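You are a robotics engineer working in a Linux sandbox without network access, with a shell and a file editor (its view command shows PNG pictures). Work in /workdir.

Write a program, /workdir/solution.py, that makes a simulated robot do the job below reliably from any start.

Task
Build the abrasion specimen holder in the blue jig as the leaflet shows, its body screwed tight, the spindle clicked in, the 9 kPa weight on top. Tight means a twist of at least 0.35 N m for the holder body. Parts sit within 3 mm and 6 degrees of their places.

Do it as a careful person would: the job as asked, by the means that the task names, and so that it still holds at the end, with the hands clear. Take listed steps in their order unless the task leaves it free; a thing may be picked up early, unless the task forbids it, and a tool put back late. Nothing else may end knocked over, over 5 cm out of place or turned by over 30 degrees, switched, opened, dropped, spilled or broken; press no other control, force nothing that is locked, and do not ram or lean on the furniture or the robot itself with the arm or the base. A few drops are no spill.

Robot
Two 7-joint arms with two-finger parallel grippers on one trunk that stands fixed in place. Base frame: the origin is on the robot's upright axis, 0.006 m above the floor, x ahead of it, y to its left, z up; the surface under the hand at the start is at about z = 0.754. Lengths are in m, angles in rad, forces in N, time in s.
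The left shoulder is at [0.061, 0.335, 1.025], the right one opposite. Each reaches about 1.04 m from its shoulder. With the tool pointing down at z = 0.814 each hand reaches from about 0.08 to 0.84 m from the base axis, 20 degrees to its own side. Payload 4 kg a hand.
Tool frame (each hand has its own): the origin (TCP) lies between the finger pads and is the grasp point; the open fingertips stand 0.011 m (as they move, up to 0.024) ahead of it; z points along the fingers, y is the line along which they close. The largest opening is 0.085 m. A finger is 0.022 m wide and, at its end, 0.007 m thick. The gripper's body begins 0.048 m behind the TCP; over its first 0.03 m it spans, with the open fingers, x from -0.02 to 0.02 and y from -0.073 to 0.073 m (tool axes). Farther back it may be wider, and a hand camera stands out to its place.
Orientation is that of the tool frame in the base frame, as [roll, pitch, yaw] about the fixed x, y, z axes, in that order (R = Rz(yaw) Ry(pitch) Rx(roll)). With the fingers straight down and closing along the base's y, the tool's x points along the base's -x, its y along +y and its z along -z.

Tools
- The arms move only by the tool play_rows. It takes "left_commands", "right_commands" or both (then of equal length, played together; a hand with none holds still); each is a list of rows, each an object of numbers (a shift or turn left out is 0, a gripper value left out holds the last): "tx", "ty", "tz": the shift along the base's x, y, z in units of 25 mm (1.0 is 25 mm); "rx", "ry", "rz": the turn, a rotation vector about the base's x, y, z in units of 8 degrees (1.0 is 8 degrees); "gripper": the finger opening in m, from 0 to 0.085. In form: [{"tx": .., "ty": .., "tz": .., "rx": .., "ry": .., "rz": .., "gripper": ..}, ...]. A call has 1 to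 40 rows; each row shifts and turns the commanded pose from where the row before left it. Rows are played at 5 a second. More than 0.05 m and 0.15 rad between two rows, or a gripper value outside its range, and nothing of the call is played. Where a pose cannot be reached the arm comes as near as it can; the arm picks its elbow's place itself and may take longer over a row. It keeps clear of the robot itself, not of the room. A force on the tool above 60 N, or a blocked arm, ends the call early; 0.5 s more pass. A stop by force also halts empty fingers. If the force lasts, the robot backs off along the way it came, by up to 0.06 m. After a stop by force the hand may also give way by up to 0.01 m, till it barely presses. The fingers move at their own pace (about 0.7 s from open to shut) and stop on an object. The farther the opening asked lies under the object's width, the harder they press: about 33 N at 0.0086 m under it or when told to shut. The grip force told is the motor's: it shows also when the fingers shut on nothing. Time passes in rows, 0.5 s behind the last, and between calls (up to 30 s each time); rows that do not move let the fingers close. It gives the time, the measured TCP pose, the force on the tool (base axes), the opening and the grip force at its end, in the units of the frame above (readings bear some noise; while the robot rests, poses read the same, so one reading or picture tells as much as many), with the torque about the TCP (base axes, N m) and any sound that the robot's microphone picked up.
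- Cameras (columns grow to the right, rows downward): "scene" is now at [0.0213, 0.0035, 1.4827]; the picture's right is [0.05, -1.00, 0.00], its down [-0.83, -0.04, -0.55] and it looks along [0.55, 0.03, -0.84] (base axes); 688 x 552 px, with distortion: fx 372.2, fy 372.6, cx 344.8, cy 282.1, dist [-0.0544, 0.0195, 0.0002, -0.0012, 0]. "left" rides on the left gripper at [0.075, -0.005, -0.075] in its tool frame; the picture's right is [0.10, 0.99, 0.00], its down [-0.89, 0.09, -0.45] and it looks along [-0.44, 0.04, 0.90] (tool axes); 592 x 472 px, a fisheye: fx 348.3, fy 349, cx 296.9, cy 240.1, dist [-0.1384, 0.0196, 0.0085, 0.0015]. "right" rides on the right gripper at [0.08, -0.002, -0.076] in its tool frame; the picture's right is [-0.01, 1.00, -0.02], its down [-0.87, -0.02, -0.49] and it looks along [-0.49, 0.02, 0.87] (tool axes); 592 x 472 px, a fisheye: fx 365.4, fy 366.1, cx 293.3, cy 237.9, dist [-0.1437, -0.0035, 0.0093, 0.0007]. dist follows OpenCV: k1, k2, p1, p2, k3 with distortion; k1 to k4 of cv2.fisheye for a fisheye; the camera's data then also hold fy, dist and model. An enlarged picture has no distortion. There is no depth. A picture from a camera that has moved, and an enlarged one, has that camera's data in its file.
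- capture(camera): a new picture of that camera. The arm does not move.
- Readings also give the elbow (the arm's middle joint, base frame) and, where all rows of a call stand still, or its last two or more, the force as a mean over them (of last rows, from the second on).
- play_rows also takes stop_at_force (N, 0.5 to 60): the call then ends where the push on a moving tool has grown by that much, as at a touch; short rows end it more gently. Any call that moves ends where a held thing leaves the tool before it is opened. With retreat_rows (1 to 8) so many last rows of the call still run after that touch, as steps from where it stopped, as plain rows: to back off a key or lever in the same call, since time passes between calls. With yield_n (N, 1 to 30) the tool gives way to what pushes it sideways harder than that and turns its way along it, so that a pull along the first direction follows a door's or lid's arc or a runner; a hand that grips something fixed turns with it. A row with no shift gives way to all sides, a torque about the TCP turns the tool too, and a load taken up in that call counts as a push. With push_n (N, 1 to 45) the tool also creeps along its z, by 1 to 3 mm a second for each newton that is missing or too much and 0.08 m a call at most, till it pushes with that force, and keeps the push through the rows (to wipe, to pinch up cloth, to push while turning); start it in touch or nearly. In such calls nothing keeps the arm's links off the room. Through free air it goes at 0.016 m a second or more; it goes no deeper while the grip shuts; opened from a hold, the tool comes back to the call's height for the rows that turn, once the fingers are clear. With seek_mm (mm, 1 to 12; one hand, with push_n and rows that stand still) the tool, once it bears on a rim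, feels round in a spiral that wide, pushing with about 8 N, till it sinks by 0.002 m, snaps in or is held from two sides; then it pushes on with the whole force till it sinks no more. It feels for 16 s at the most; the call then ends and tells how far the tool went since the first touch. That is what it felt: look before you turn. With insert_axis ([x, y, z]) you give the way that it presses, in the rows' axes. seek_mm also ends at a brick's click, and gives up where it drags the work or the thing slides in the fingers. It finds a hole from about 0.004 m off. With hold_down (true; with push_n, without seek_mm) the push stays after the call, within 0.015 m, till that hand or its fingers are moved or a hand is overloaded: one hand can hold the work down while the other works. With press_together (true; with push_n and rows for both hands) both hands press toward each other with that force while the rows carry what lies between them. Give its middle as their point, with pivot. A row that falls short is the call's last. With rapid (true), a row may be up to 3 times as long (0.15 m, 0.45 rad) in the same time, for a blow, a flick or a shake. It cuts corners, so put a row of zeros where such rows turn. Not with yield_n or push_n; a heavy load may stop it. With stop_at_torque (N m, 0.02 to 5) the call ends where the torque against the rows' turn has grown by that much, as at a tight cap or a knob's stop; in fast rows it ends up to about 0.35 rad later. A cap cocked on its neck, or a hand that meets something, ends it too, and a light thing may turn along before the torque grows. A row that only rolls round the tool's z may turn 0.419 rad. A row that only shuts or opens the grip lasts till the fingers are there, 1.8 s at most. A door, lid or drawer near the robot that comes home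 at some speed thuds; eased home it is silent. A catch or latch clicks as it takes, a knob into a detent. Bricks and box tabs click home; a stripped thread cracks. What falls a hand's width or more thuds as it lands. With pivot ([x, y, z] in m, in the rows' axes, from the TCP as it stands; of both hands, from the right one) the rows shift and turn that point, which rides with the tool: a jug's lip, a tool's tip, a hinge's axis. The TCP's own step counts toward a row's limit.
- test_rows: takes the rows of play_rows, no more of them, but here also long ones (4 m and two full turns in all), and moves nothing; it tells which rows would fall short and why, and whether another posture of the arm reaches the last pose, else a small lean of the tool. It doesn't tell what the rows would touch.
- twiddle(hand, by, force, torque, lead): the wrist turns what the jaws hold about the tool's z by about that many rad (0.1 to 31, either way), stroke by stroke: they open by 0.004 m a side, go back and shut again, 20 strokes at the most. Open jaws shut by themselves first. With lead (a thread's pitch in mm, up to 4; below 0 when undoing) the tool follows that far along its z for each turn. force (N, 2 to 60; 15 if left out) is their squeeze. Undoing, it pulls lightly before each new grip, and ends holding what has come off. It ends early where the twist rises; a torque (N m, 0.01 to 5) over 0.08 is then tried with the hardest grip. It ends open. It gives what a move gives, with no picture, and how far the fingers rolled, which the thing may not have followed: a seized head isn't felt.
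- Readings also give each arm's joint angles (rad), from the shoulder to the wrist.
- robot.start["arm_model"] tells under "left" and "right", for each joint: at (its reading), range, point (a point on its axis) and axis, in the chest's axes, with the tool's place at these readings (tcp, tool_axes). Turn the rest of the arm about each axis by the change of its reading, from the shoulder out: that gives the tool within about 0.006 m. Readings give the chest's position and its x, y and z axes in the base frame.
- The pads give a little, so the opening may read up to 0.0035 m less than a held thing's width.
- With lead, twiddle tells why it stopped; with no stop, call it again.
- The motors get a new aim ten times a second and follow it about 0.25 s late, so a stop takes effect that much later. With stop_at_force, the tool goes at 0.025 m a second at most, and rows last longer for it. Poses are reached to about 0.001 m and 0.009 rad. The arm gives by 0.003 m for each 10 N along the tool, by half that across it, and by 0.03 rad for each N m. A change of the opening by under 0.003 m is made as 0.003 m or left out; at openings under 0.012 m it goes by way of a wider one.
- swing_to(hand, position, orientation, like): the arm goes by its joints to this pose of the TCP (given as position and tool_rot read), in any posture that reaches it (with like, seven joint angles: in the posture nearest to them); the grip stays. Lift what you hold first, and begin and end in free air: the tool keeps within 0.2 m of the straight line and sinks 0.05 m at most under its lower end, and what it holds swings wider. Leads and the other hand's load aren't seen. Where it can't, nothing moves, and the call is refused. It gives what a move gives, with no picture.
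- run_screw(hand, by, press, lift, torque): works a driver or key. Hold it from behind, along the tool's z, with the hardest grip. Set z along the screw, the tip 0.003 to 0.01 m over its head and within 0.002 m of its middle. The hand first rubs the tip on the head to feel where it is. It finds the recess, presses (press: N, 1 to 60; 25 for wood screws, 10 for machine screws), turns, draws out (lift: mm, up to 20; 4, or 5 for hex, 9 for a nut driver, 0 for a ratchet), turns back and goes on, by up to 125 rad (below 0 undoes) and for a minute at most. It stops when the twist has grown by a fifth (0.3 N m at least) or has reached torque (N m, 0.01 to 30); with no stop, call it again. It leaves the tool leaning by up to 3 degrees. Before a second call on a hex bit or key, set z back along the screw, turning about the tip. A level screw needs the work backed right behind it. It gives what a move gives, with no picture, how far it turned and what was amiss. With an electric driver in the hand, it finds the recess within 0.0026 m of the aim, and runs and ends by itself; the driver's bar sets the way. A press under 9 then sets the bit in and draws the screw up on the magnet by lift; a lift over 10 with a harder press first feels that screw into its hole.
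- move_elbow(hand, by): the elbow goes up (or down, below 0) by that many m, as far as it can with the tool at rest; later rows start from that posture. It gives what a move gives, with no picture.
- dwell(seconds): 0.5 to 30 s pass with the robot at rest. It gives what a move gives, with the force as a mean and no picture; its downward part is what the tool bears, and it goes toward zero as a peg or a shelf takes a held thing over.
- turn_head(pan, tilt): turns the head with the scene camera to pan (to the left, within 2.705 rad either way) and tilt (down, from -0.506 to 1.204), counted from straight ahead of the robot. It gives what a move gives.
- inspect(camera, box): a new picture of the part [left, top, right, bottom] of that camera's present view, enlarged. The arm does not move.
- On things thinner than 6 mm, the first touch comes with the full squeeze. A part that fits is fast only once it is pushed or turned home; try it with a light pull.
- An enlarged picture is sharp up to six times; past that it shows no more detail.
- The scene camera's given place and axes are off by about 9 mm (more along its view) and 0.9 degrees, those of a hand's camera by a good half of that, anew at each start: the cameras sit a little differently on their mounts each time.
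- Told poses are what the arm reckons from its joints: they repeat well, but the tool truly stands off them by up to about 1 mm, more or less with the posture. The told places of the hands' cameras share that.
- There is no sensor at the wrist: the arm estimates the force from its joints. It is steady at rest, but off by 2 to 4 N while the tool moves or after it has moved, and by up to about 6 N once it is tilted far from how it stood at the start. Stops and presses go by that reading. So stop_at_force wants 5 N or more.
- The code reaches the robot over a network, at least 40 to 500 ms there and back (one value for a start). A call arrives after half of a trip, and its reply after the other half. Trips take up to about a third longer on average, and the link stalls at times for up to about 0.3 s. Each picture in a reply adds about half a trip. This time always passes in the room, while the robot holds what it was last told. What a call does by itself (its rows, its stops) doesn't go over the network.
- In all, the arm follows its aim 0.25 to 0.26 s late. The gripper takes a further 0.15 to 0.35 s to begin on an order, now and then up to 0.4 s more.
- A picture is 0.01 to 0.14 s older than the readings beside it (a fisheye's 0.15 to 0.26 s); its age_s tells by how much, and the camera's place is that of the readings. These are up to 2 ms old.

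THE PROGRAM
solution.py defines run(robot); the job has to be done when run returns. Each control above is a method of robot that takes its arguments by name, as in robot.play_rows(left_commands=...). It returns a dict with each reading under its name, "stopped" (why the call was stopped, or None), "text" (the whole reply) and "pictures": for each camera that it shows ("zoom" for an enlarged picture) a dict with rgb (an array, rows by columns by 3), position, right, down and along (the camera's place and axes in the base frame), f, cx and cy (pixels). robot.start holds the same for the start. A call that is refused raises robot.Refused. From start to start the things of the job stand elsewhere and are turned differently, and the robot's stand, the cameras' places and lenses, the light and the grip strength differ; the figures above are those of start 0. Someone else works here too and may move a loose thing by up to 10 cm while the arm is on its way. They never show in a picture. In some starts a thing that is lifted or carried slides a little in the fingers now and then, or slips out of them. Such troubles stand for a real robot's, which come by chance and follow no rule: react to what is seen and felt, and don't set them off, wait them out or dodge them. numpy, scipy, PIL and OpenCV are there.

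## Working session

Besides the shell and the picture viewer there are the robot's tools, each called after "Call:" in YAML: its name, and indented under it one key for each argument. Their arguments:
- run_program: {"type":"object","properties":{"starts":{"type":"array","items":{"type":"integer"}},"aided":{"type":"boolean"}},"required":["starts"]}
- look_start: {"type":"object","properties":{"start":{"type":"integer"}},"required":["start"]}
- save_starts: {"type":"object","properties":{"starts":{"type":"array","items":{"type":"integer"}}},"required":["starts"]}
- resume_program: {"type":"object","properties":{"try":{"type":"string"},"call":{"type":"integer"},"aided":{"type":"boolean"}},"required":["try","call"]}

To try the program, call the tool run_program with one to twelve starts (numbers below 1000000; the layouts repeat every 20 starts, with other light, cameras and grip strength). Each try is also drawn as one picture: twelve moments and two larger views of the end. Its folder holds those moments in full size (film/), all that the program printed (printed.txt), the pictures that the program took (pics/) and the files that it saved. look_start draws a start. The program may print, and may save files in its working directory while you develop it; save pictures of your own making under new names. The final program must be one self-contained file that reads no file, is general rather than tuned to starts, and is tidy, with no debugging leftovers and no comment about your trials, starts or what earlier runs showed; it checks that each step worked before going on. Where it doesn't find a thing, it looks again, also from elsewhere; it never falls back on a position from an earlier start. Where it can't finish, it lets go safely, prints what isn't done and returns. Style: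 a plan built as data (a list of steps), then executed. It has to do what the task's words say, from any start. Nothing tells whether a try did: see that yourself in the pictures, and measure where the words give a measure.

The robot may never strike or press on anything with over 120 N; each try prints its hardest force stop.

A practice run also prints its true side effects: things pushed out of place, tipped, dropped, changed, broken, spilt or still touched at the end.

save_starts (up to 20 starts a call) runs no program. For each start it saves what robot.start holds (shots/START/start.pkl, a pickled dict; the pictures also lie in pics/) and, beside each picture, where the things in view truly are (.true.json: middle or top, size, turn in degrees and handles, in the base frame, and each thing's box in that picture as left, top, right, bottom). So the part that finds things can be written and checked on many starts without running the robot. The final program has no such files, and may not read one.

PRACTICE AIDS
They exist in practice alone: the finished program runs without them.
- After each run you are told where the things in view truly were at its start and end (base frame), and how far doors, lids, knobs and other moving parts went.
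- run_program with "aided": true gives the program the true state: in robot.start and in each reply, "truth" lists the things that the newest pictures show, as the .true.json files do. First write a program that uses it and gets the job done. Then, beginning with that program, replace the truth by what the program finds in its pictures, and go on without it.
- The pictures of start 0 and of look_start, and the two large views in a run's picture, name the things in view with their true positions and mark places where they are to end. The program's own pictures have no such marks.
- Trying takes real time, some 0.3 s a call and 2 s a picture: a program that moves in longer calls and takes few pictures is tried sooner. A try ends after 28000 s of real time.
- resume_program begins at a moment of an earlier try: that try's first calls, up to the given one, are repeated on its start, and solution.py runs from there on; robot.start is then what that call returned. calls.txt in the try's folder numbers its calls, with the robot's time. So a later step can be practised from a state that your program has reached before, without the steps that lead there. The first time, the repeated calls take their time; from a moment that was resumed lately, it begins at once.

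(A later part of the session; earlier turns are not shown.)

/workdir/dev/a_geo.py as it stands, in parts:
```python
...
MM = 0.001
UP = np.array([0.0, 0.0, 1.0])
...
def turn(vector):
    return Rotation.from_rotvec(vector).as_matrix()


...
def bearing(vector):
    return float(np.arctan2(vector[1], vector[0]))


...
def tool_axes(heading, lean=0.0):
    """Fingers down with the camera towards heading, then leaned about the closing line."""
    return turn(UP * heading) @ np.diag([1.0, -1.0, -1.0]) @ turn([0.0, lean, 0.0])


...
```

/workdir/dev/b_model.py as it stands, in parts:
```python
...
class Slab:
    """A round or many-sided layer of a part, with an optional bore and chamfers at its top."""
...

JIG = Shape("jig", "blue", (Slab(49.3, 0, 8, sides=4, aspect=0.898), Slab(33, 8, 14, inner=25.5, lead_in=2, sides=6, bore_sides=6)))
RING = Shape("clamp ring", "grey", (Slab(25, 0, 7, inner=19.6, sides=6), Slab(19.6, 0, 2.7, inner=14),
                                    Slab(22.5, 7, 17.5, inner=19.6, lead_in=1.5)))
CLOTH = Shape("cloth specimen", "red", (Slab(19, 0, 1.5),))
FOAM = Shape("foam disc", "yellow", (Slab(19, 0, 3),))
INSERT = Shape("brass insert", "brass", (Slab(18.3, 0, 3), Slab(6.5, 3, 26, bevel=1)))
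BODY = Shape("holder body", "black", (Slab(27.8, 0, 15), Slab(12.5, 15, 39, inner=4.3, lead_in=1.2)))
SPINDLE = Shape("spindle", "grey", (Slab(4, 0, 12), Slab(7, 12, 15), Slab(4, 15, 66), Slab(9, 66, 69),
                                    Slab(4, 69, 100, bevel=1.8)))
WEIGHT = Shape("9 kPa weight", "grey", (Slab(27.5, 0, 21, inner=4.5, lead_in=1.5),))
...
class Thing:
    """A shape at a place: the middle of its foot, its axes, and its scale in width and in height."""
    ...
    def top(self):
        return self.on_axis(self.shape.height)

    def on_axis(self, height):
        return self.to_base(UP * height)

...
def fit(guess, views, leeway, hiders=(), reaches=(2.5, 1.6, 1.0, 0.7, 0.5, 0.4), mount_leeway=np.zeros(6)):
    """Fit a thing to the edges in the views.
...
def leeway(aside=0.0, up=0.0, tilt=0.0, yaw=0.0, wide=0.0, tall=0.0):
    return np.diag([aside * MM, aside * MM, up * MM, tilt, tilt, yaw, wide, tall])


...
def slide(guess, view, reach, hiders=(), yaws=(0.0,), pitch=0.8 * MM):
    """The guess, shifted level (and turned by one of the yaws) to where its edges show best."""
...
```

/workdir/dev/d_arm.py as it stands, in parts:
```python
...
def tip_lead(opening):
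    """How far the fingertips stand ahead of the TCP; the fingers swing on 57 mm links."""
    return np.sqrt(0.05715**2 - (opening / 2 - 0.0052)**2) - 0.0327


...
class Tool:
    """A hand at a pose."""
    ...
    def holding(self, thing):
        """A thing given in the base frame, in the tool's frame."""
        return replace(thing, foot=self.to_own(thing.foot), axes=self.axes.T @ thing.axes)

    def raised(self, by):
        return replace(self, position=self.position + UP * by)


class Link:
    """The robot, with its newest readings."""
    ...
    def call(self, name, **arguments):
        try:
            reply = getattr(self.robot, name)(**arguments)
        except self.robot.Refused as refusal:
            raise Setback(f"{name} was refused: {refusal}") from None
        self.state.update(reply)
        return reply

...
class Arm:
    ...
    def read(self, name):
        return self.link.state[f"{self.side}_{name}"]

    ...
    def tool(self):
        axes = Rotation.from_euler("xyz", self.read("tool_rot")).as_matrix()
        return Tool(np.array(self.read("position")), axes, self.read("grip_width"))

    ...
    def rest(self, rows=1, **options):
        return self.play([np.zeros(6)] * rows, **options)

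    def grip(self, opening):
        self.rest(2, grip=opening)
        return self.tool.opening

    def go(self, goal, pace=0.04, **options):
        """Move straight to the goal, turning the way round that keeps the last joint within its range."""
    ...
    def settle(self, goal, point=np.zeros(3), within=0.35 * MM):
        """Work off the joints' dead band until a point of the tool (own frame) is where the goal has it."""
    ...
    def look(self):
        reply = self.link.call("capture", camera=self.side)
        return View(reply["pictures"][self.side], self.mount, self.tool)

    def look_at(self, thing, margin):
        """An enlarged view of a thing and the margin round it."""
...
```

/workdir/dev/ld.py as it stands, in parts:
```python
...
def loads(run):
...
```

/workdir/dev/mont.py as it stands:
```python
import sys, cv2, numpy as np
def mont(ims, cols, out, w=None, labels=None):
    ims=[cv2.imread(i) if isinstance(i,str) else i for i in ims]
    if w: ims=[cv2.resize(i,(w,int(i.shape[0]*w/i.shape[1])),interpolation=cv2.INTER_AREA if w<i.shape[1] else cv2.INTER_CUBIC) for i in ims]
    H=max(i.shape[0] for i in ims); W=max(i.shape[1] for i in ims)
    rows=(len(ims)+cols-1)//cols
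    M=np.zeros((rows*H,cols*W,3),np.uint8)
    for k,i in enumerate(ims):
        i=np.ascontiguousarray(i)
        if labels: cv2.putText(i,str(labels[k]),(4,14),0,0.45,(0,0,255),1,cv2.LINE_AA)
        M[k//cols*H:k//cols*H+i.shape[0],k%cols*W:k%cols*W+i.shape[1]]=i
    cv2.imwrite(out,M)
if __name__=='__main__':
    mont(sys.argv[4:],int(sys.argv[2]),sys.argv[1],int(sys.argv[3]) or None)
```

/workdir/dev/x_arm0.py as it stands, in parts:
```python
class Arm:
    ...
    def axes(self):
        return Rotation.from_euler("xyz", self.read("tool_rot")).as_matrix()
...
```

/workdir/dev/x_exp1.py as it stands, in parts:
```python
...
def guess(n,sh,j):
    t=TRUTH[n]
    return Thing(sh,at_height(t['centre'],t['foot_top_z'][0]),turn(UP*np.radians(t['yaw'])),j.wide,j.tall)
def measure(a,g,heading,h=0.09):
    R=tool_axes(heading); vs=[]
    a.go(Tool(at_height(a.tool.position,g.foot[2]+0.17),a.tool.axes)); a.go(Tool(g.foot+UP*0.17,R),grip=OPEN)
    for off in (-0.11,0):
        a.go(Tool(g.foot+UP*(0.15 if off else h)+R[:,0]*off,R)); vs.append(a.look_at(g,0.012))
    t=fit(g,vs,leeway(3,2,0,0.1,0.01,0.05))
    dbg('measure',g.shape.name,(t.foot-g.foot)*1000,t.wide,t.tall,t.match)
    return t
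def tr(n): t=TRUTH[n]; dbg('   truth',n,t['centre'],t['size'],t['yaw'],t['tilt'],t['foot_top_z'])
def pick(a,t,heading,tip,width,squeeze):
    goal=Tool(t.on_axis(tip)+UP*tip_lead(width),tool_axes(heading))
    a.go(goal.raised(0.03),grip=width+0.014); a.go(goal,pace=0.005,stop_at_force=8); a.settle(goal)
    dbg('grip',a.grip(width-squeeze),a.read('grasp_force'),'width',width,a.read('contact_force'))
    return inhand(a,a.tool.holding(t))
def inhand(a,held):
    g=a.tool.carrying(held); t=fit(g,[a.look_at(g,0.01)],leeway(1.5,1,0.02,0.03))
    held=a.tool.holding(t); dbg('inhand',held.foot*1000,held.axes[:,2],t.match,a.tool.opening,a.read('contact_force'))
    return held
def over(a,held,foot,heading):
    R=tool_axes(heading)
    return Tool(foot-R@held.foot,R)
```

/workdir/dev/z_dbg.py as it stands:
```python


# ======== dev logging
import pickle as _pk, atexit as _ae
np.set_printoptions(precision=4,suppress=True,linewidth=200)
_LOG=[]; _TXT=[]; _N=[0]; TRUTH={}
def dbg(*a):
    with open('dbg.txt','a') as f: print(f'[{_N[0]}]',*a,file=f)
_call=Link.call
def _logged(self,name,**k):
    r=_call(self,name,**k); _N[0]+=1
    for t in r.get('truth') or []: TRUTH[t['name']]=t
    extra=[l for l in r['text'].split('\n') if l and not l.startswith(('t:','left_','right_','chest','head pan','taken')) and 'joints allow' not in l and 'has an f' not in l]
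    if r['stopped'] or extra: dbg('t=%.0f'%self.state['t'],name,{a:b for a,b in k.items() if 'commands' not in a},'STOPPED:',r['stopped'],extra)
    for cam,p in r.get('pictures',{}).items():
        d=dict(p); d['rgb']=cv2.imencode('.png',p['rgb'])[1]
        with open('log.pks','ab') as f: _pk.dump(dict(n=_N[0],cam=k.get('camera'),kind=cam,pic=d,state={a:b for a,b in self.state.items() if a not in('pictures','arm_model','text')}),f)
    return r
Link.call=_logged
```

```bash
cd /workdir; R=$(ls -d runs/*_start8 | tail -1); echo $R; cat $R/dbg.txt | cut -c1-420
```

```text
runs/007_start8
[17] right [ 0.4702 -0.1254  0.7864] 1.412330475044472 0.9769870924496177 1.078968023758906 0.811493658512817 [-3.5951 -3.0055 -1.6116 -0.3289  5.8765  3.4254]
[19] t=42 play_rows {'stop_at_force': 6} STOPPED: stopped in row 11 (right hand): the force on the tool changed by as much as was asked; the commanded pose now lies on the row's line, as far along as the tool got ["stopped in row 11 (right hand): the force on the tool changed by as much as was asked; the commanded pose now lies on the row's line, as far along as the tool got"]
[19] touch 0.8015519315516321 0.7950428624051363 [-0.3, 0.7, 0.0]
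[20] push 0.8013519315516321 [-1.3, 0.0, 5.9]
[22] t=46 play_rows {'stop_at_force': 6} STOPPED: stopped in row 6 (right hand): the force on the tool changed by as much as was asked; the commanded pose now lies on the row's line, as far along as the tool got ["stopped in row 6 (right hand): the force on the tool changed by as much as was asked; the commanded pose now lies on the row's line, as far along as the tool got"]
[22] touch 0.8015519315516321 0.7950428624051363 [-0.7, -0.1, -0.7]
[23] push 0.8014519315516321 [-1.8, -1.1, 7.1]
[25] CAL [np.float64(-0.0037464017666770564), np.float64(6.624492840349213e-05), np.float64(-0.007234944824913757), np.float64(-0.0003288509239254487), np.float64(0.005876474293777774), np.float64(0.0034253519385062173)] [np.float64(0.4701603066802885), np.float64(-0.1254172726137203), np.float64(0.7928201873615608)] 1.412330475044472 0.9769870924496177
[31] measure clamp ring [-0.2208 -0.614  -0.2214] 0.9818993678897306 0.950101509545889 0.8659975420385472
[41] grip 0.0439 28.8 width 0.04418547155503788 [-0.3, -0.7, -0.4]
[42] inhand [ 0.1054 -0.1749 29.9152] [ 0.006   0.0038 -1.    ] 0.8384385302526495 0.0439 [-0.3, -0.7, -0.4]
[44] inhand [ 0.3189 -0.3997 29.8612] [ 0.0079  0.0038 -1.    ] 0.8408256630192229 0.0439 [-1.0, 0.7, -1.1]
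[50] t=87 play_rows {'stop_at_force': 6} STOPPED: stopped in row 13 (right hand): the force on the tool changed by as much as was asked; the commanded pose now lies on the row's line, as far along as the tool got ["stopped in row 13 (right hand): the force on the tool changed by as much as was asked; the commanded pose now lies on the row's line, as far along as the tool got"]
[50] ring seat [0.1633 0.2574 0.9426] [-0.1, -0.7, 0.3]
[53] ring [0.0253 0.6301 0.3407] 0.008790203522065108 0.0010049597808901023 0.8068213956243778
[53]    truth clamp ring [0.47, -0.125, 0.81] [0.049, 0.056, 0.017] 21.0 0 [0.802, 0.819]
[59] measure cloth specimen [ 0.4289 -0.5414 -0.8942] 0.9712280738811915 0.9712838943594142 0.9028677384031775
[64] grip 0.0352 0.0 width 0.03690666680748528 [-0.8, -0.1, 0.8]
[65] inhand [-0.6243 -0.6867 21.6509] [ 0.0003  0.0016 -1.    ] 0.3873914767696695 0.0352 [-0.8, -0.1, 0.8]
[65]    truth cloth specimen [0.495, 0.065, 0.822] [0.037, 0.037, 0.001] -129.0 97 [0.802, 0.842]
[67] inhand [-0.067  -1.012  21.8208] [ 0.0004  0.0021 -1.    ] 0.29944482110369575 0.0352 [-1.0, -0.1, -0.9]
[67]    truth cloth specimen [0.51, 0.052, 0.801] [0.037, 0.037, 0.001] -122.0 152 [0.791, 0.811]
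[70] inhand [-0.4663 -1.067  21.7775] [-0.0023  0.0031 -1.    ] 0.29723342032699407 0.0352 [-1.4, 1.5, 0.4]
[79] inhand [-0.6938 -1.4278 21.7517] [-0.0042  0.0006 -1.    ] 0.43035497013468554 0.0352 [-0.6, 0.2, -0.5]
[83]    truth cloth specimen [0.51, 0.052, 0.801] [0.037, 0.037, 0.001] -122.0 152 [0.791, 0.811]
[89] measure foam disc [-0.0488 -1.1388 -2.148 ] 0.981584322983172 0.9705187074427265 0.9086952216635752
[93] grip 0.0352 0.1 width 0.03730020427336053 [-1.1, 0.6, 0.1]
[94] inhand [-0.7162 -0.0919 21.1902] [ 0.0039 -0.0016 -1.    ] 0.4580078982387068 0.0352 [-1.1, 0.6, 0.1]
[94]    truth foam disc [0.524, 0.119, 0.819] [0.037, 0.037, 0.003] -133.0 0 [0.815, 0.822]
[96] inhand [-1.9204 -0.1658 19.7372] [ 0.0172 -0.0038 -0.9998] 0.7299269165658787 0.0352 [-1.2, -0.5, -0.9]
[96]    truth foam disc [0.524, 0.119, 0.949] [0.037, 0.037, 0.003] -133.0 0 [0.945, 0.952]
[99] inhand [-1.0172  0.0175 19.109 ] [ 0.0312 -0.002  -0.9995] 0.8280003433047218 0.0352 [-0.9, 0.6, 0.5]
[111] inhand [-0.3112  1.0893 19.1061] [ 0.036  -0.003  -0.9993] 0.3890160114613426 0.0331 [-1.8, 5.4, 18.2]
[115]    truth foam disc [0.471, -0.122, 0.816] [0.037, 0.037, 0.003] 177.0 46 [0.801, 0.831]
```

```bash
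cd /workdir; cat > dev/show.py <<'EOF'
exec(open('/workdir/dev/ld.py').read())
run=sys.argv[1]; ns=[]
for a in sys.argv[4:]:
    ns+=list(range(int(a.split('-')[0]),int(a.split('-')[-1])+1))
L=[e for e in loads(run) if e['n'] in ns and 'pic' in e]
mont([e['pic']['rgb'][...,::-1] for e in L],int(sys.argv[2]),'/workdir/tmp/a.png',int(sys.argv[3]),[e['n'] for e in L])
EOF
python3 dev/show.py 007_start8 4 330 42 59 65 67 89 94 96 99 111-115
```

```text
(no output)
```

View /workdir/tmp/a.png

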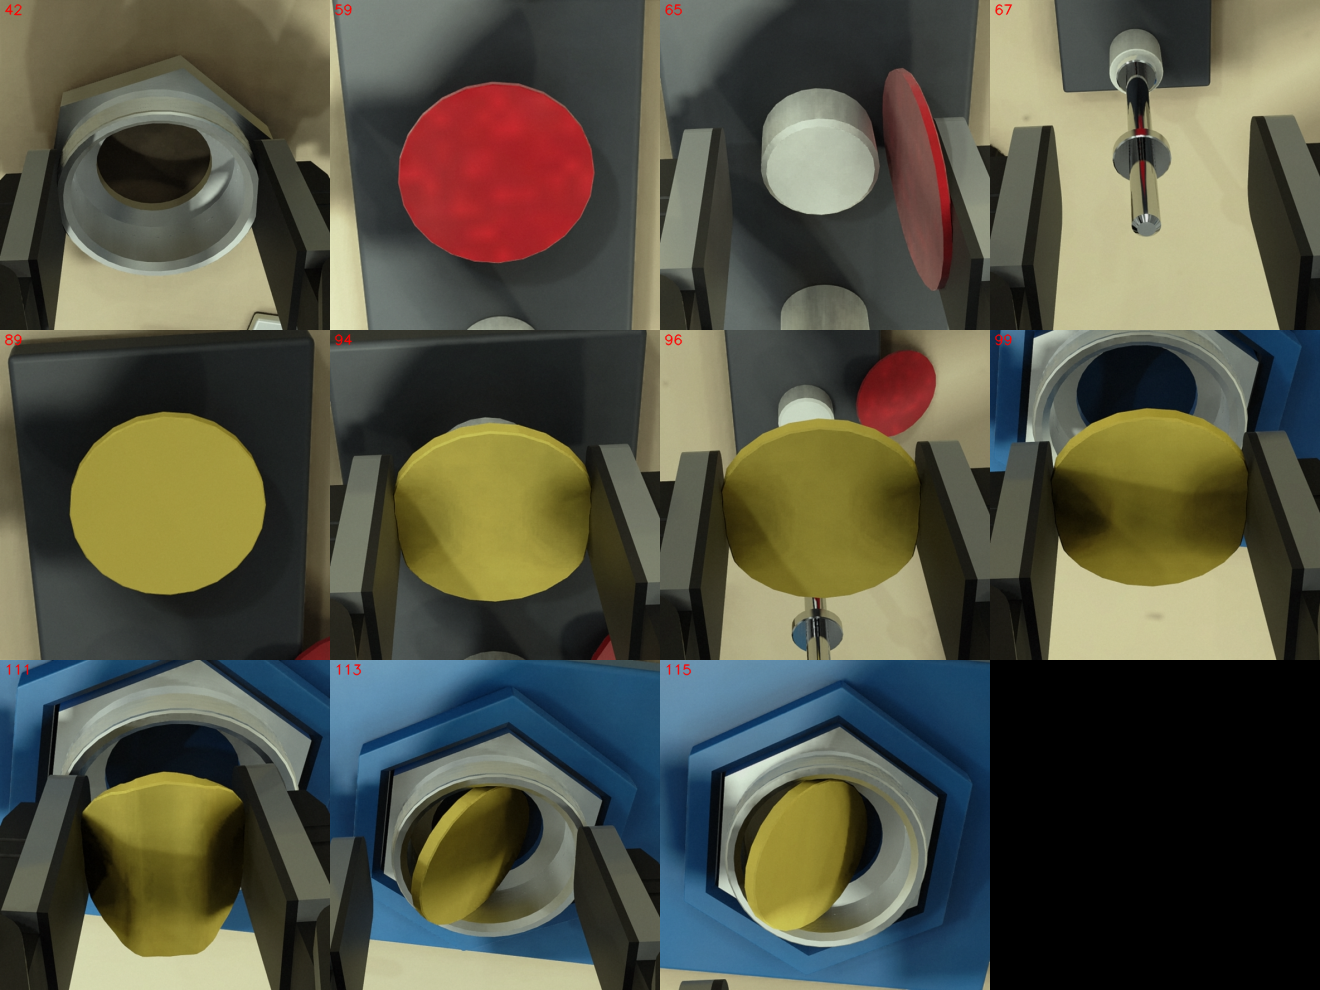

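```bash
cd /workdir
python3 - <<'EOF'
s=open('/workdir/dev/b_model.py').read()
s=s.replace("Slab(49.3, 0, 8, sides=4, aspect=0.898), Slab(33, 8, 14, inner","Slab(49.3, 1, 10, sides=4, aspect=0.898),\n                            Slab(33, 10, 16.3, inner")
s=s.replace("Slab(6.5, 3, 26, bevel=1)","Slab(6.3, 3, 26, bevel=0.8)").replace("Slab(4, 15, 66), Slab(9, 66, 69)","Slab(4, 15, 65), Slab(9, 65, 68.5)").replace("Slab(4, 69, 100, bevel=1.8)","Slab(4, 68.5, 100, bevel=1.8)")
open('/workdir/dev/b_model.py','w').write(s)
s=open('/workdir/dev/z_dbg.py').read()
s=s.replace("'STOPPED:',r['stopped'],extra)","'STOP' if r['stopped'] else '',[x.split('; the commanded pose')[0].replace('the force on the tool changed by as much as was asked','force') for x in extra])")
open('/workdir/dev/z_dbg.py','w').write(s)
EOF
cat >> dev/x_exp1.py <<'EOF'
def setup8(robot):
    link=Link(robot)
    link.state['pictures']={s:robot.capture(camera=s)['pictures'][s] for s in('left','right')}
    if 'arm_model' not in link.state: dbg('no model')
    A={s:Arm(link,s) for s in('left','right')}
    for t in robot.start.get('truth',[]): TRUTH[t['name']]=t
    a=A['right']; a.mount[:]=[-0.0037464,6.6e-05,-0.007235,-0.000329,0.005876,0.003425]
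    j=Thing(JIG,np.array([0.47016,-0.12542,0.80145-0.00972]),turn(UP*1.41233),0.976,0.972)
    a.look()
    return link,A,a,j
def close_look(a,g):
    v=a.look_at(g,0.012); g=slide(g,v,0.008)
    t=fit(g,[v],leeway(3,0.7,0,0,0.002,0)); dbg('close',g.shape.name,t.foot,t.wide,t.match); return t
EOF
cat > dev/mk.sh <<'EOF'
cd /workdir; cat dev/a_geo.py dev/b_model.py dev/x_jig0.py dev/d_arm.py dev/z_dbg.py dev/x_exp1.py - > solution.py
EOF
sh dev/mk.sh <<'EOF'
def run(robot):
    link,A,a,j=setup8(robot)
    n='cloth specimen'; t=guess(n,CLOTH,j); R=tool_axes(np.radians(47))
    for depth,sq in((5,0.7),(5,1.5),(5,3),(3.5,0.7),(3.5,1.5),(2.5,0.7),(2.5,1.5)):
        w=2*t.radius
        a.go(Tool(t.foot+UP*(0.015+tip_lead(w)),R),grip=w+0.008,pace=0.02)
        t=close_look(a,t)
        if t.match<0.6: break
        goal=Tool(t.foot+UP*(tip_lead(w)-depth*MM),R)
        a.go(goal,pace=0.005); a.settle(goal)
        a.grip(w-sq*MM+0.0032-0.0003); o=a.grip(w-sq*MM-0.0003)
        dbg('TRY',depth,sq,o,w); held=a.tool.holding(t)
        a.look_at(t,0.01); tr(n)
        a.go(goal.raised(0.005),pace=0.002); a.rest(10); a.look_at(t,0.01); tr(n)
        a.go(goal,pace=0.002); a.grip(w+0.003); a.grip(w+0.008); a.look_at(t,0.01); tr(n)
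EOF
```

```text
(no output)
```

Call:
resume_program:
  try: "runs/007_start8"
  call: 59
  aided: true

```text
start 8: the program ran to its end; ended at 233 s after 118 calls; force stops 0; side effects: the hand isn't clear of wh specimen; picture: runs/008_start8/film.png
truly, at the start (base frame, m): clamp ring middle [0.503, -0.249, 0.801], turned 51.0 degrees; cloth specimen middle [0.481, 0.074, 0.816], turned -133.0 degrees; foam disc middle [0.524, 0.12, 0.817], turned -133.0 degrees; brass insert middle [0.275, -0.328, 0.805], turned -91.0 degrees; thin loading weight middle [0.385, -0.227, 0.802], turned 133.0 degrees; holder body middle [0.34, 0.044, 0.811], turned 18.0 degrees; holder spindle middle [0.448, 0.038, 0.857], turned -133.0 degrees; disc stand middle [0.489, 0.082, 0.807], turned -133.0 degrees; lab bottle middle [0.438, -0.436, 0.866], turned 33.0 degrees; thick loading weight middle [0.355, -0.356, 0.807], turned -132.0 degrees; label middle [0.52, 0.395, 0.87], turned -99.0 degrees; label feeder middle [0.564, 0.388, 0.831], turned -99.0 degrees; leaflet middle [0.762, -0.114, 0.93], turned -109.0 degrees
truly, at the end (base frame, m): clamp ring middle [0.47, -0.125, 0.81], turned 21.0 degrees; cloth specimen middle [0.482, 0.074, 0.816], turned -133.0 degrees; foam disc middle [0.524, 0.12, 0.817], turned -133.0 degrees; brass insert middle [0.275, -0.328, 0.805], turned -91.0 degrees; thin loading weight middle [0.385, -0.227, 0.802], turned 133.0 degrees; holder body middle [0.34, 0.044, 0.811], turned 18.0 degrees; holder spindle middle [0.448, 0.038, 0.857], turned -133.0 degrees; disc stand middle [0.489, 0.082, 0.807], turned -133.0 degrees; label middle [0.52, 0.395, 0.87], turned -99.0 degrees; label feeder middle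 [0.564, 0.388, 0.831], turned -99.0 degrees; leaflet middle [0.762, -0.114, 0.93], turned -109.0 degrees; blue mailer right front ear middle [0.449, 0.618, 0.794], turned to -0.0 degrees (shut 90.0, open 0.0); blue mailer right inner wall middle [0.558, 0.582, 0.794], turned to 0.0 degrees (shut 90.0, open 0.0); blue mailer right wall top middle [0.544, 0.613, 0.794], turned to 0.0 degrees (shut 90.0, open 0.0); blue mailer right outer wall middle [0.53, 0.644, 0.794], turned to -0.0 degrees (shut 90.0, open 0.0); blue mailer front wall middle [0.399, 0.725, 0.794], turned to 0.0 degrees (shut 90.0, open 0.0)
truly, parts that move: blue mailer right front ear turns from 90 (shut) to 0 (open) degrees: -0 at the start, -0 to -0 on the way, -0 at the end; blue mailer right inner wall turns from 90 (shut) to 0 (open) degrees: 0 at the start, 0 to 0 on the way, 0 at the end; blue mailer right wall top turns from 90 (shut) to 0 (open) degrees: 0 at the start, 0 to 0 on the way, 0 at the end; blue mailer right outer wall turns from 90 (shut) to 0 (open) degrees: -0 at the start, -0 to -0 on the way, -0 at the end; blue mailer front wall turns from 90 (shut) to 0 (open) degrees: 0 at the start, 0 to 0 on the way, 0 at the end
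```

```bash
cd /workdir; R=$(ls -d runs/* | tail -1); echo $R; cat $R/dbg.txt | cut -c1-300
```

```text
runs/008_start8
[3] close cloth specimen [0.4813 0.0742 0.8147] 0.9756486660123956 0.9572018016639484
[10] TRY 5 0.7 0.0364 0.037088
[11]    truth cloth specimen [0.481, 0.074, 0.82] [0.037, 0.037, 0.001] -133.0 1 [0.818, 0.822]
[14]    truth cloth specimen [0.481, 0.074, 0.825] [0.037, 0.037, 0.001] -133.0 1 [0.823, 0.827]
[18]    truth cloth specimen [0.481, 0.074, 0.816] [0.037, 0.037, 0.001] -133.0 0 [0.815, 0.817]
[20] close cloth specimen [0.4812 0.0737 0.8144] 0.9753845628988712 0.9575134156107511
[25] TRY 5 1.5 0.0352 0.037074649308471035
[26]    truth cloth specimen [0.481, 0.074, 0.825] [0.037, 0.037, 0.001] -133.0 0 [0.822, 0.827]
[29]    truth cloth specimen [0.481, 0.074, 0.829] [0.037, 0.037, 0.001] -133.0 0 [0.827, 0.832]
[33]    truth cloth specimen [0.481, 0.074, 0.816] [0.037, 0.037, 0.001] -133.0 0 [0.815, 0.817]
[35] close cloth specimen [0.4814 0.0736 0.8142] 0.9751804265265043 0.954648320936089
[45] TRY 5 3 0.0343 0.037064613390157104
[46]    truth cloth specimen [0.481, 0.074, 0.819] [0.037, 0.037, 0.001] -133.0 2 [0.815, 0.822]
[49]    truth cloth specimen [0.481, 0.073, 0.823] [0.037, 0.037, 0.001] -133.0 2 [0.82, 0.827]
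[53]    truth cloth specimen [0.481, 0.073, 0.816] [0.037, 0.037, 0.001] -133.0 0 [0.815, 0.817]
[55] close cloth specimen [0.4808 0.073  0.8141] 0.9750644645436912 0.9556086178689285
[63] TRY 3.5 0.7 0.0364 0.03705685620800716
[64]    truth cloth specimen [0.481, 0.073, 0.82] [0.037, 0.037, 0.001] -133.0 3 [0.817, 0.822]
[67]    truth cloth specimen [0.48, 0.073, 0.825] [0.037, 0.037, 0.001] -133.0 3 [0.822, 0.827]
[71]    truth cloth specimen [0.48, 0.074, 0.816] [0.037, 0.037, 0.001] -133.0 0 [0.815, 0.817]
[73] close cloth specimen [0.4806 0.0736 0.8142] 0.9751508588514034 0.9628612853412151
[81] TRY 3.5 1.5 0.0352 0.03705244965266027
[82]    truth cloth specimen [0.48, 0.074, 0.824] [0.037, 0.037, 0.001] -133.0 0 [0.822, 0.827]
[85]    truth cloth specimen [0.481, 0.073, 0.829] [0.037, 0.037, 0.001] -133.0 0 [0.827, 0.832]
[89]    truth cloth specimen [0.481, 0.074, 0.816] [0.037, 0.037, 0.001] -133.0 0 [0.815, 0.817]
[91] close cloth specimen [0.4809 0.0736 0.8142] 0.9751389371908538 0.9628148070392087
[95] TRY 2.5 0.7 0.0364 0.037055732636353325
[96]    truth cloth specimen [0.481, 0.073, 0.82] [0.037, 0.037, 0.001] -133.0 1 [0.818, 0.822]
[99]    truth cloth specimen [0.481, 0.074, 0.825] [0.037, 0.037, 0.001] -133.0 1 [0.823, 0.827]
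[103]    truth cloth specimen [0.481, 0.074, 0.816] [0.037, 0.037, 0.001] -133.0 0 [0.815, 0.817]
[105] close cloth specimen [0.4814 0.0736 0.8141] 0.9751075246770429 0.9635804224490813
[108] TRY 2.5 1.5 0.0352 0.037055279613252445
[109]    truth cloth specimen [0.481, 0.074, 0.825] [0.037, 0.037, 0.001] -133.0 1 [0.822, 0.827]
[112]    truth cloth specimen [0.482, 0.073, 0.829] [0.037, 0.037, 0.001] -133.0 1 [0.827, 0.832]
[116]    truth cloth specimen [0.482, 0.074, 0.816] [0.037, 0.037, 0.001] -133.0 0 [0.815, 0.817]
```

```bash
cd /workdir; python3 dev/show.py 008_start8 4 300 11 26 46 49 64 82 96 109
```

```text
(no output)
```

View /workdir/tmp/a.png

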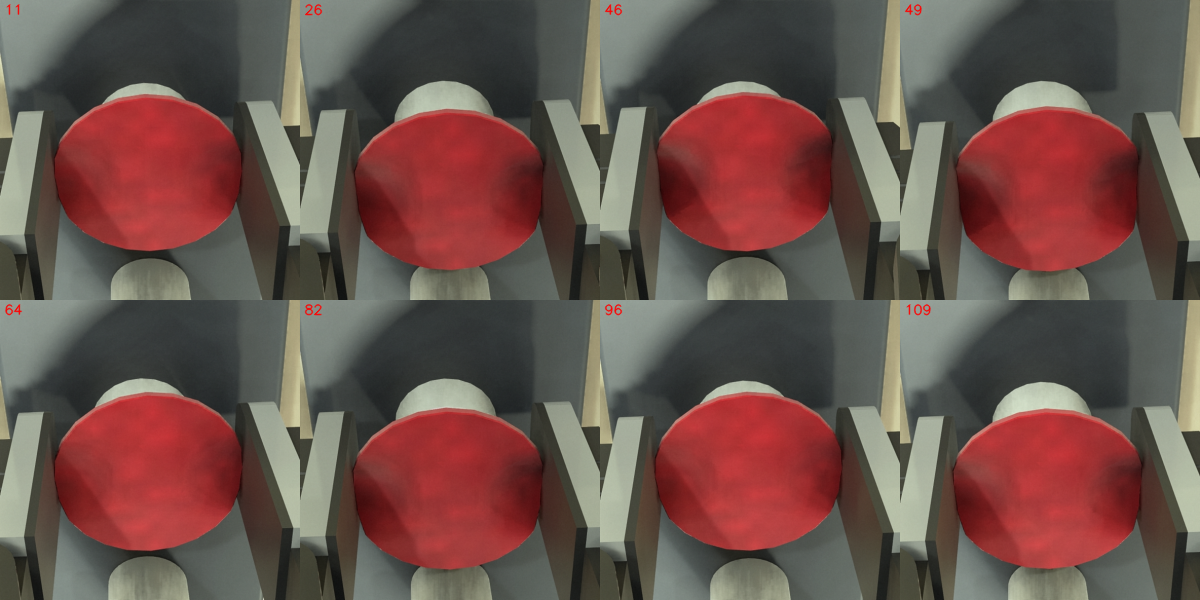

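```bash
cd /workdir
sh dev/mk.sh <<'EOF'
def run(robot):
    link,A,a,j=setup8(robot)
    ring=Thing(RING,j.on_axis(10)+[0,0.0006,0],j.axes,j.wide,j.tall)
    for n,sh in(('cloth specimen',CLOTH),('foam disc',FOAM)):
        t=guess(n,sh,j); h=np.radians(47); R=tool_axes(h); w=2*t.radius; depth=3
        a.go(Tool(t.foot+UP*0.14,R))
        a.go(Tool(t.foot+UP*(0.015+tip_lead(w)),R),grip=w+0.008,pace=0.02)
        t=close_look(a,t)
        goal=Tool(t.foot+UP*(tip_lead(w)-depth*MM),R)
        a.go(goal,pace=0.005); a.settle(goal)
        a.grip(w+0.0032); a.grip(w); o=a.grip(w-0.0031)
        held=a.tool.holding(t); held=replace(held,foot=held.foot*[1,0,1]); a.look_at(t,0.01); tr(n)
        a.go(goal.raised(0.11),pace=0.02)
        R=tool_axes(h-0.8); goal=Tool(ring.top+UP*(tip_lead(w-0.003)+0.0008)-R[:,0]*held.foot[0],R)
        a.go(goal.raised(0.11),pace=0.02); a.go(goal.raised(0.01),pace=0.02); a.go(goal,pace=0.004); a.settle(goal,held.foot)
        a.look_at(ring,0.012); tr(n); dbg(a.read('contact_force'))
        a.grip(w); a.look_at(ring,0.012); tr(n)
        a.grip(w+0.0032); a.look_at(ring,0.012); tr(n)
        a.go(goal.raised(0.12)); a.look_at(ring,0.012); tr(n)
    n='brass insert'; g=guess(n,INSERT,j); h=1.5
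    t=measure(a,g,h)
    held=pick(a,t,h,13,0.0126*t.wide,0.01)
    a.go(a.tool.raised(0.06)); held=inhand(a,held)
    goal=over(a,held,ring.on_axis(7.2),h)
    a.go(goal.raised(0.05)); a.go(goal.raised(0.014),pace=0.02); a.settle(goal.raised(0.014),held.foot)
    a.go(goal.raised(-0.004),pace=0.001,stop_at_force=6); dbg('insert seat',(a.tool.position-goal.position)*1000,a.read('contact_force'))
    a.grip(0.025); a.go(goal.raised(0.07)); a.look_at(ring,0.02); tr(n); tr('foam disc'); tr('cloth specimen')
    n='holder body'; g=guess(n,BODY,j); h=2.8
    t=measure(a,g,h)
    held=pick(a,t,h,4,0.0556*t.wide,0.01)
    a.go(a.tool.raised(0.07)); held=inhand(a,held)
    goal=over(a,held,ring.top,2.0)
    a.go(goal.raised(0.04)); a.go(goal.raised(0.02),pace=0.02); a.settle(goal.raised(0.02),held.foot)
    a.go(goal.raised(-0.01),pace=0.001,stop_at_force=6); dbg('body seat',(a.tool.position-goal.position)*1000,a.read('contact_force'))
    a.look_at(ring,0.03); tr(n)
EOF
```

```text
(no output)
```

Call:
resume_program:
  try: "runs/007_start8"
  call: 59
  aided: true

```text
start 8: the program ran to its end; ended at 241 s after 113 calls; force stops 0; side effects: wh body is still touched; picture: runs/009_start8/film.png
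truly, at the start (base frame, m): clamp ring middle [0.503, -0.249, 0.801], turned 51.0 degrees; cloth specimen middle [0.481, 0.074, 0.816], turned -133.0 degrees; foam disc middle [0.524, 0.12, 0.817], turned -133.0 degrees; brass insert middle [0.275, -0.328, 0.805], turned -91.0 degrees; thin loading weight middle [0.385, -0.227, 0.802], turned 133.0 degrees; holder body middle [0.34, 0.044, 0.811], turned 18.0 degrees; holder spindle middle [0.448, 0.038, 0.857], turned -133.0 degrees; disc stand middle [0.489, 0.082, 0.807], turned -133.0 degrees; lab bottle middle [0.438, -0.436, 0.866], turned 33.0 degrees; thick loading weight middle [0.355, -0.356, 0.807], turned -132.0 degrees; label middle [0.52, 0.395, 0.87], turned -99.0 degrees; label feeder middle [0.564, 0.388, 0.831], turned -99.0 degrees; leaflet middle [0.762, -0.114, 0.93], turned -109.0 degrees
truly, at the end (base frame, m): clamp ring middle [0.471, -0.125, 0.81], turned 21.0 degrees; cloth specimen middle [0.47, -0.125, 0.805], turned -178.0 degrees; foam disc middle [0.471, -0.125, 0.808], turned -178.0 degrees; brass insert middle [0.471, -0.125, 0.821], turned -90.0 degrees; thin loading weight middle [0.385, -0.227, 0.802], turned 133.0 degrees; holder body middle [0.47, -0.125, 0.835], turned -27.0 degrees; holder spindle middle [0.448, 0.038, 0.857], turned -133.0 degrees; disc stand middle [0.489, 0.082, 0.807], turned -133.0 degrees; thick loading weight middle [0.355, -0.356, 0.807], turned -132.0 degrees; leaflet middle [0.762, -0.114, 0.93], turned -109.0 degrees; lab bottle middle [0.438, -0.436, 0.866], turned 33.0 degrees; label middle [0.52, 0.395, 0.87], turned -99.0 degrees; label feeder middle [0.564, 0.388, 0.831], turned -99.0 degrees; blue mailer right front ear middle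 [0.449, 0.618, 0.794], turned to -0.0 degrees (shut 90.0, open 0.0); blue mailer right inner wall middle [0.558, 0.582, 0.794], turned to 0.0 degrees (shut 90.0, open 0.0); blue mailer right wall top middle [0.544, 0.613, 0.794], turned to 0.0 degrees (shut 90.0, open 0.0)
truly, parts that move: blue mailer right front ear turns from 90 (shut) to 0 (open) degrees: -0 at the start, -0 to -0 on the way, -0 at the end; blue mailer right inner wall turns from 90 (shut) to 0 (open) degrees: 0 at the start, 0 to 0 on the way, 0 at the end; blue mailer right wall top turns from 90 (shut) to 0 (open) degrees: 0 at the start, 0 to 0 on the way, 0 at the end; blue mailer right outer wall turns from 90 (shut) to 0 (open) degrees: -0 at the start, -0 to -0 on the way, -0 at the end; blue mailer front wall turns from 90 (shut) to 0 (open) degrees: 0 at the start, 0 to 0 on the way, 0 at the end
```

```bash
cd /workdir; R=$(ls -d runs/* | tail -1); echo $R; cat $R/dbg.txt | cut -c1-300; tail -1 $R/calls.txt
```

```text
runs/009_start8
[4] close cloth specimen [0.4816 0.0741 0.8147] 0.9757167501863638 0.964053410274183
[17]    truth cloth specimen [0.482, 0.074, 0.818] [0.037, 0.037, 0.001] -133.0 6 [0.813, 0.823]
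[27]    truth cloth specimen [0.469, -0.125, 0.826] [0.037, 0.037, 0.001] -179.0 7 [0.822, 0.831]
[27] [-0.8, 0.1, -0.6]
[29]    truth cloth specimen [0.47, -0.125, 0.805] [0.037, 0.037, 0.001] -179.0 0 [0.805, 0.806]
[31]    truth cloth specimen [0.47, -0.125, 0.805] [0.037, 0.037, 0.001] -179.0 0 [0.805, 0.806]
[33]    truth cloth specimen [0.47, -0.125, 0.805] [0.037, 0.037, 0.001] -179.0 0 [0.805, 0.806]
[36] close foam disc [0.5241 0.1195 0.8147] 0.9756378284180057 0.9429831941562815
[48]    truth foam disc [0.524, 0.12, 0.824] [0.037, 0.037, 0.003] -133.0 0 [0.82, 0.828]
[57]    truth foam disc [0.47, -0.125, 0.832] [0.037, 0.037, 0.003] -179.0 0 [0.828, 0.836]
[57] [-1.2, 0.8, 0.0]
[59]    truth foam disc [0.471, -0.125, 0.808] [0.037, 0.037, 0.003] -179.0 0 [0.806, 0.809]
[61]    truth foam disc [0.471, -0.125, 0.808] [0.037, 0.037, 0.003] -179.0 0 [0.806, 0.809]
[63]    truth foam disc [0.471, -0.125, 0.808] [0.037, 0.037, 0.003] -179.0 0 [0.806, 0.809]
[69] measure brass insert [ 0.3548 -0.0463  0.2287] 0.983386778877631 0.9855122416302193 0.6318216360554907
[77] grip 0.0137 32.9 width 0.01239067341385815 [-0.4, -0.1, -0.9]
[78] inhand [ 0.5829  0.0718 37.217 ] [ 0.0174 -0.0029 -0.9998] 0.7244269357973527 0.0137 [-0.4, -0.1, -0.9]
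[80] inhand [ 0.2917 -0.1555 37.0338] [ 0.0331  0.0012 -0.9995] 0.743924279710429 0.0137 [-0.3, 1.2, -1.9]
[89] t=209 play_rows {'stop_at_force': 6} STOP ['stopped in row 18 (right hand): force']
[89] insert seat [0.5056 0.1219 0.4178] [-0.3, 1.0, -0.1]
[92]    truth brass insert [0.471, -0.125, 0.821] [0.037, 0.037, 0.025] -91.0 0 [0.809, 0.834]
[92]    truth foam disc [0.47, -0.125, 0.807] [0.037, 0.037, 0.003] -179.0 0 [0.806, 0.809]
[92]    truth cloth specimen [0.469, -0.125, 0.805] [0.037, 0.037, 0.001] -179.0 0 [0.805, 0.806]
[98] measure holder body [ 0.5929  0.095  -0.4907] 0.9795492615257658 0.9743493271501248 0.8307966968416922
[103] grip 0.0548 29.2 width 0.054462938940832574 [-0.7, 0.0, -0.1]
[104] inhand [ 0.1662 -0.1688 24.1493] [ 0.0044 -0.0016 -1.    ] 0.7998459001940356 0.0548 [-0.7, 0.0, -0.1]
[106] inhand [ 0.2431 -0.2465 24.4637] [ 0.0049 -0.0046 -1.    ] 0.7820012062209238 0.0548 [-1.1, 1.0, -1.0]
[110] t=240 play_rows {'stop_at_force': 6} STOP ['stopped in row 28 (right hand): force']
[110] body seat [-0.1853  0.1385 -2.9237] [-0.9, -0.1, 0.2]
[111]    truth holder body [0.47, -0.125, 0.835] [0.055, 0.053, 0.038] -27.0 0 [0.817, 0.854]
172 240.7 s inspect
```

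```bash
cd /workdir
sh dev/mk.sh <<'EOF'
def run(robot):
    link,A,a,j=setup8(robot)
    ring=Thing(RING,j.on_axis(10)+[0,0.0006,0],j.axes,j.wide,j.tall)
    n='holder body'
    for i in range(10):
        r=link.call('twiddle',hand='right',by=3.0,force=25,torque=0.5,lead=1.5)
        dbg(a.tool.position,bearing(a.tool.axes[:,0]),a.tool.opening,a.read('contact_force'),a.read('ft_torque'),r['stopped'])
        a.look_at(ring,0.03); tr(n); tr('clamp ring')
        if r['stopped']: break
    print(r['text'])
    a.grip(0.07); a.go(a.tool.raised(0.08))
    g=guess(n,BODY,j); body=fit(g,[a.look_at(g,0.012)],leeway(1,2,0.0,0)); dbg('body',body.foot-ring.foot,body.match)
    n='holder spindle'; g=guess(n,SPINDLE,j); h=-1.0
    t=measure(a,g,h,0.14)
    held=pick(a,t,h,70,0.008*t.wide,0.01)
    a.go(a.tool.raised(0.02),pace=0.004); dbg(a.read('contact_force')); a.go(a.tool.raised(0.07)); held=inhand(a,held); tr(n)
    goal=over(a,held,body.top,-1.5)
    a.go(goal.raised(0.04)); held=inhand(a,held); a.go(goal.raised(0.003),pace=0.02); a.settle(goal.raised(0.003),held.foot); a.look_at(body,0.01); tr(n)
    a.go(goal.raised(-0.015),pace=0.001,stop_at_force=6); dbg('spindle seat',(a.tool.position-goal.position)*1000,a.read('contact_force'))
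    for f in (5,10,15,20,25,30,36,42):
        r=a.rest(4,push_n=f); dbg('push',f,(a.tool.position-goal.position)*1000,a.read('contact_force'),[k for k in r if 'sound' in k])
    held=inhand(a,held); tr(n)
    a.go(a.tool.raised(0.004),pace=0.0007,stop_at_force=5); dbg('pull',(a.tool.position-goal.position)*1000,a.read('contact_force')); inhand(a,held); tr(n)
EOF
```

```text
(no output)
```

Call:
resume_program:
  try: "runs/009_start8"
  call: 172
  aided: true

```text
start 8: the program ran to its end; ended at 450 s after 56 calls; force stops 0; side effects: wh spindle is still touched; picture: runs/010_start8/film.png
truly, at the start (base frame, m): clamp ring middle [0.503, -0.249, 0.801], turned 51.0 degrees; cloth specimen middle [0.481, 0.074, 0.816], turned -133.0 degrees; foam disc middle [0.524, 0.12, 0.817], turned -133.0 degrees; brass insert middle [0.275, -0.328, 0.805], turned -91.0 degrees; thin loading weight middle [0.385, -0.227, 0.802], turned 133.0 degrees; holder body middle [0.34, 0.044, 0.811], turned 18.0 degrees; holder spindle middle [0.448, 0.038, 0.857], turned -133.0 degrees; disc stand middle [0.489, 0.082, 0.807], turned -133.0 degrees; lab bottle middle [0.438, -0.436, 0.866], turned 33.0 degrees; thick loading weight middle [0.355, -0.356, 0.807], turned -132.0 degrees; label middle [0.52, 0.395, 0.87], turned -99.0 degrees; label feeder middle [0.564, 0.388, 0.831], turned -99.0 degrees; leaflet middle [0.762, -0.114, 0.93], turned -109.0 degrees
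truly, at the end (base frame, m): clamp ring middle [0.47, -0.126, 0.81], turned 21.0 degrees; thin loading weight middle [0.385, -0.227, 0.802], turned 133.0 degrees; holder body middle [0.47, -0.126, 0.83], turned 168.0 degrees; holder spindle middle [0.471, -0.126, 0.885], turned -162.0 degrees; disc stand middle [0.489, 0.082, 0.807], turned -133.0 degrees; thick loading weight middle [0.355, -0.356, 0.807], turned -132.0 degrees; leaflet middle [0.762, -0.114, 0.93], turned -109.0 degrees; lab bottle middle [0.438, -0.436, 0.866], turned 33.0 degrees; label middle [0.52, 0.395, 0.87], turned -99.0 degrees; label feeder middle [0.564, 0.388, 0.831], turned -99.0 degrees; blue mailer right front ear middle [0.449, 0.618, 0.794], turned to -0.0 degrees (shut 90.0, open 0.0); blue mailer right inner wall middle [0.558, 0.582, 0.794], turned to 0.0 degrees (shut 90.0, open 0.0); blue mailer right wall top middle [0.544, 0.613, 0.794], turned to 0.0 degrees (shut 90.0, open 0.0); blue mailer right outer wall middle [0.53, 0.644, 0.794], turned to -0.0 degrees (shut 90.0, open 0.0); blue mailer front wall middle [0.399, 0.725, 0.794], turned to 0.0 degrees (shut 90.0, open 0.0)
truly, parts that move: blue mailer right front ear turns from 90 (shut) to 0 (open) degrees: -0 at the start, -0 to -0 on the way, -0 at the end; blue mailer right inner wall turns from 90 (shut) to 0 (open) degrees: 0 at the start, 0 to 0 on the way, 0 at the end; blue mailer right wall top turns from 90 (shut) to 0 (open) degrees: 0 at the start, 0 to 0 on the way, 0 at the end; blue mailer right outer wall turns from 90 (shut) to 0 (open) degrees: -0 at the start, -0 to -0 on the way, -0 at the end; blue mailer front wall turns from 90 (shut) to 0 (open) degrees: 0 at the start, 0 to 0 on the way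, 0 at the end
t: 403.9
left_position: [0.3586, 0.4501, 1.1397]
left_tool_rot: [3.141, 0.003, 1.867]
left_contact_force: [0.4, 1.6, -1.6]
left_mean force: [0.41, 1.58, -1.57]
left_ft_torque: [-0.24, 0.14, -0.2]
left_grip_width: 0.0852
left_grasp_force: 0.1
left_joint angles: [-0.199, 0.012, 0.195, 1.546, -0.007, 1.583, -1.473]
left_elbow: [0.0661, 0.3369, 1.446]
right_position: [0.4701, -0.1255, 0.8391]
right_tool_rot: [-3.124, -0.014, -1.988]
right_contact_force: [-1.1, 1.6, -0.4]
right_mean force: [-1.03, 1.65, -0.41]
right_ft_torque: [-0.21, -0.16, 0.07]
right_grip_width: 0.0679
right_grasp_force: 0.2
right_joint angles: [0.902, 0.667, 0.654, 1.78, -0.487, 0.862, -2.016]
right_elbow: [0.228, -0.1281, 1.3531]
chest position: [0.0002, -0.0, 1.0244]
chest axes: [[1.0, 0.0, 0.0], [0.0, 1.0, 0.0], [0.0, 0.0, 1.0]]
head pan, tilt: [-0.278, 0.979]
fingers rolled: 0.646
strokes: 2
stopped: the twist at the wrist rose to the torque asked for
```

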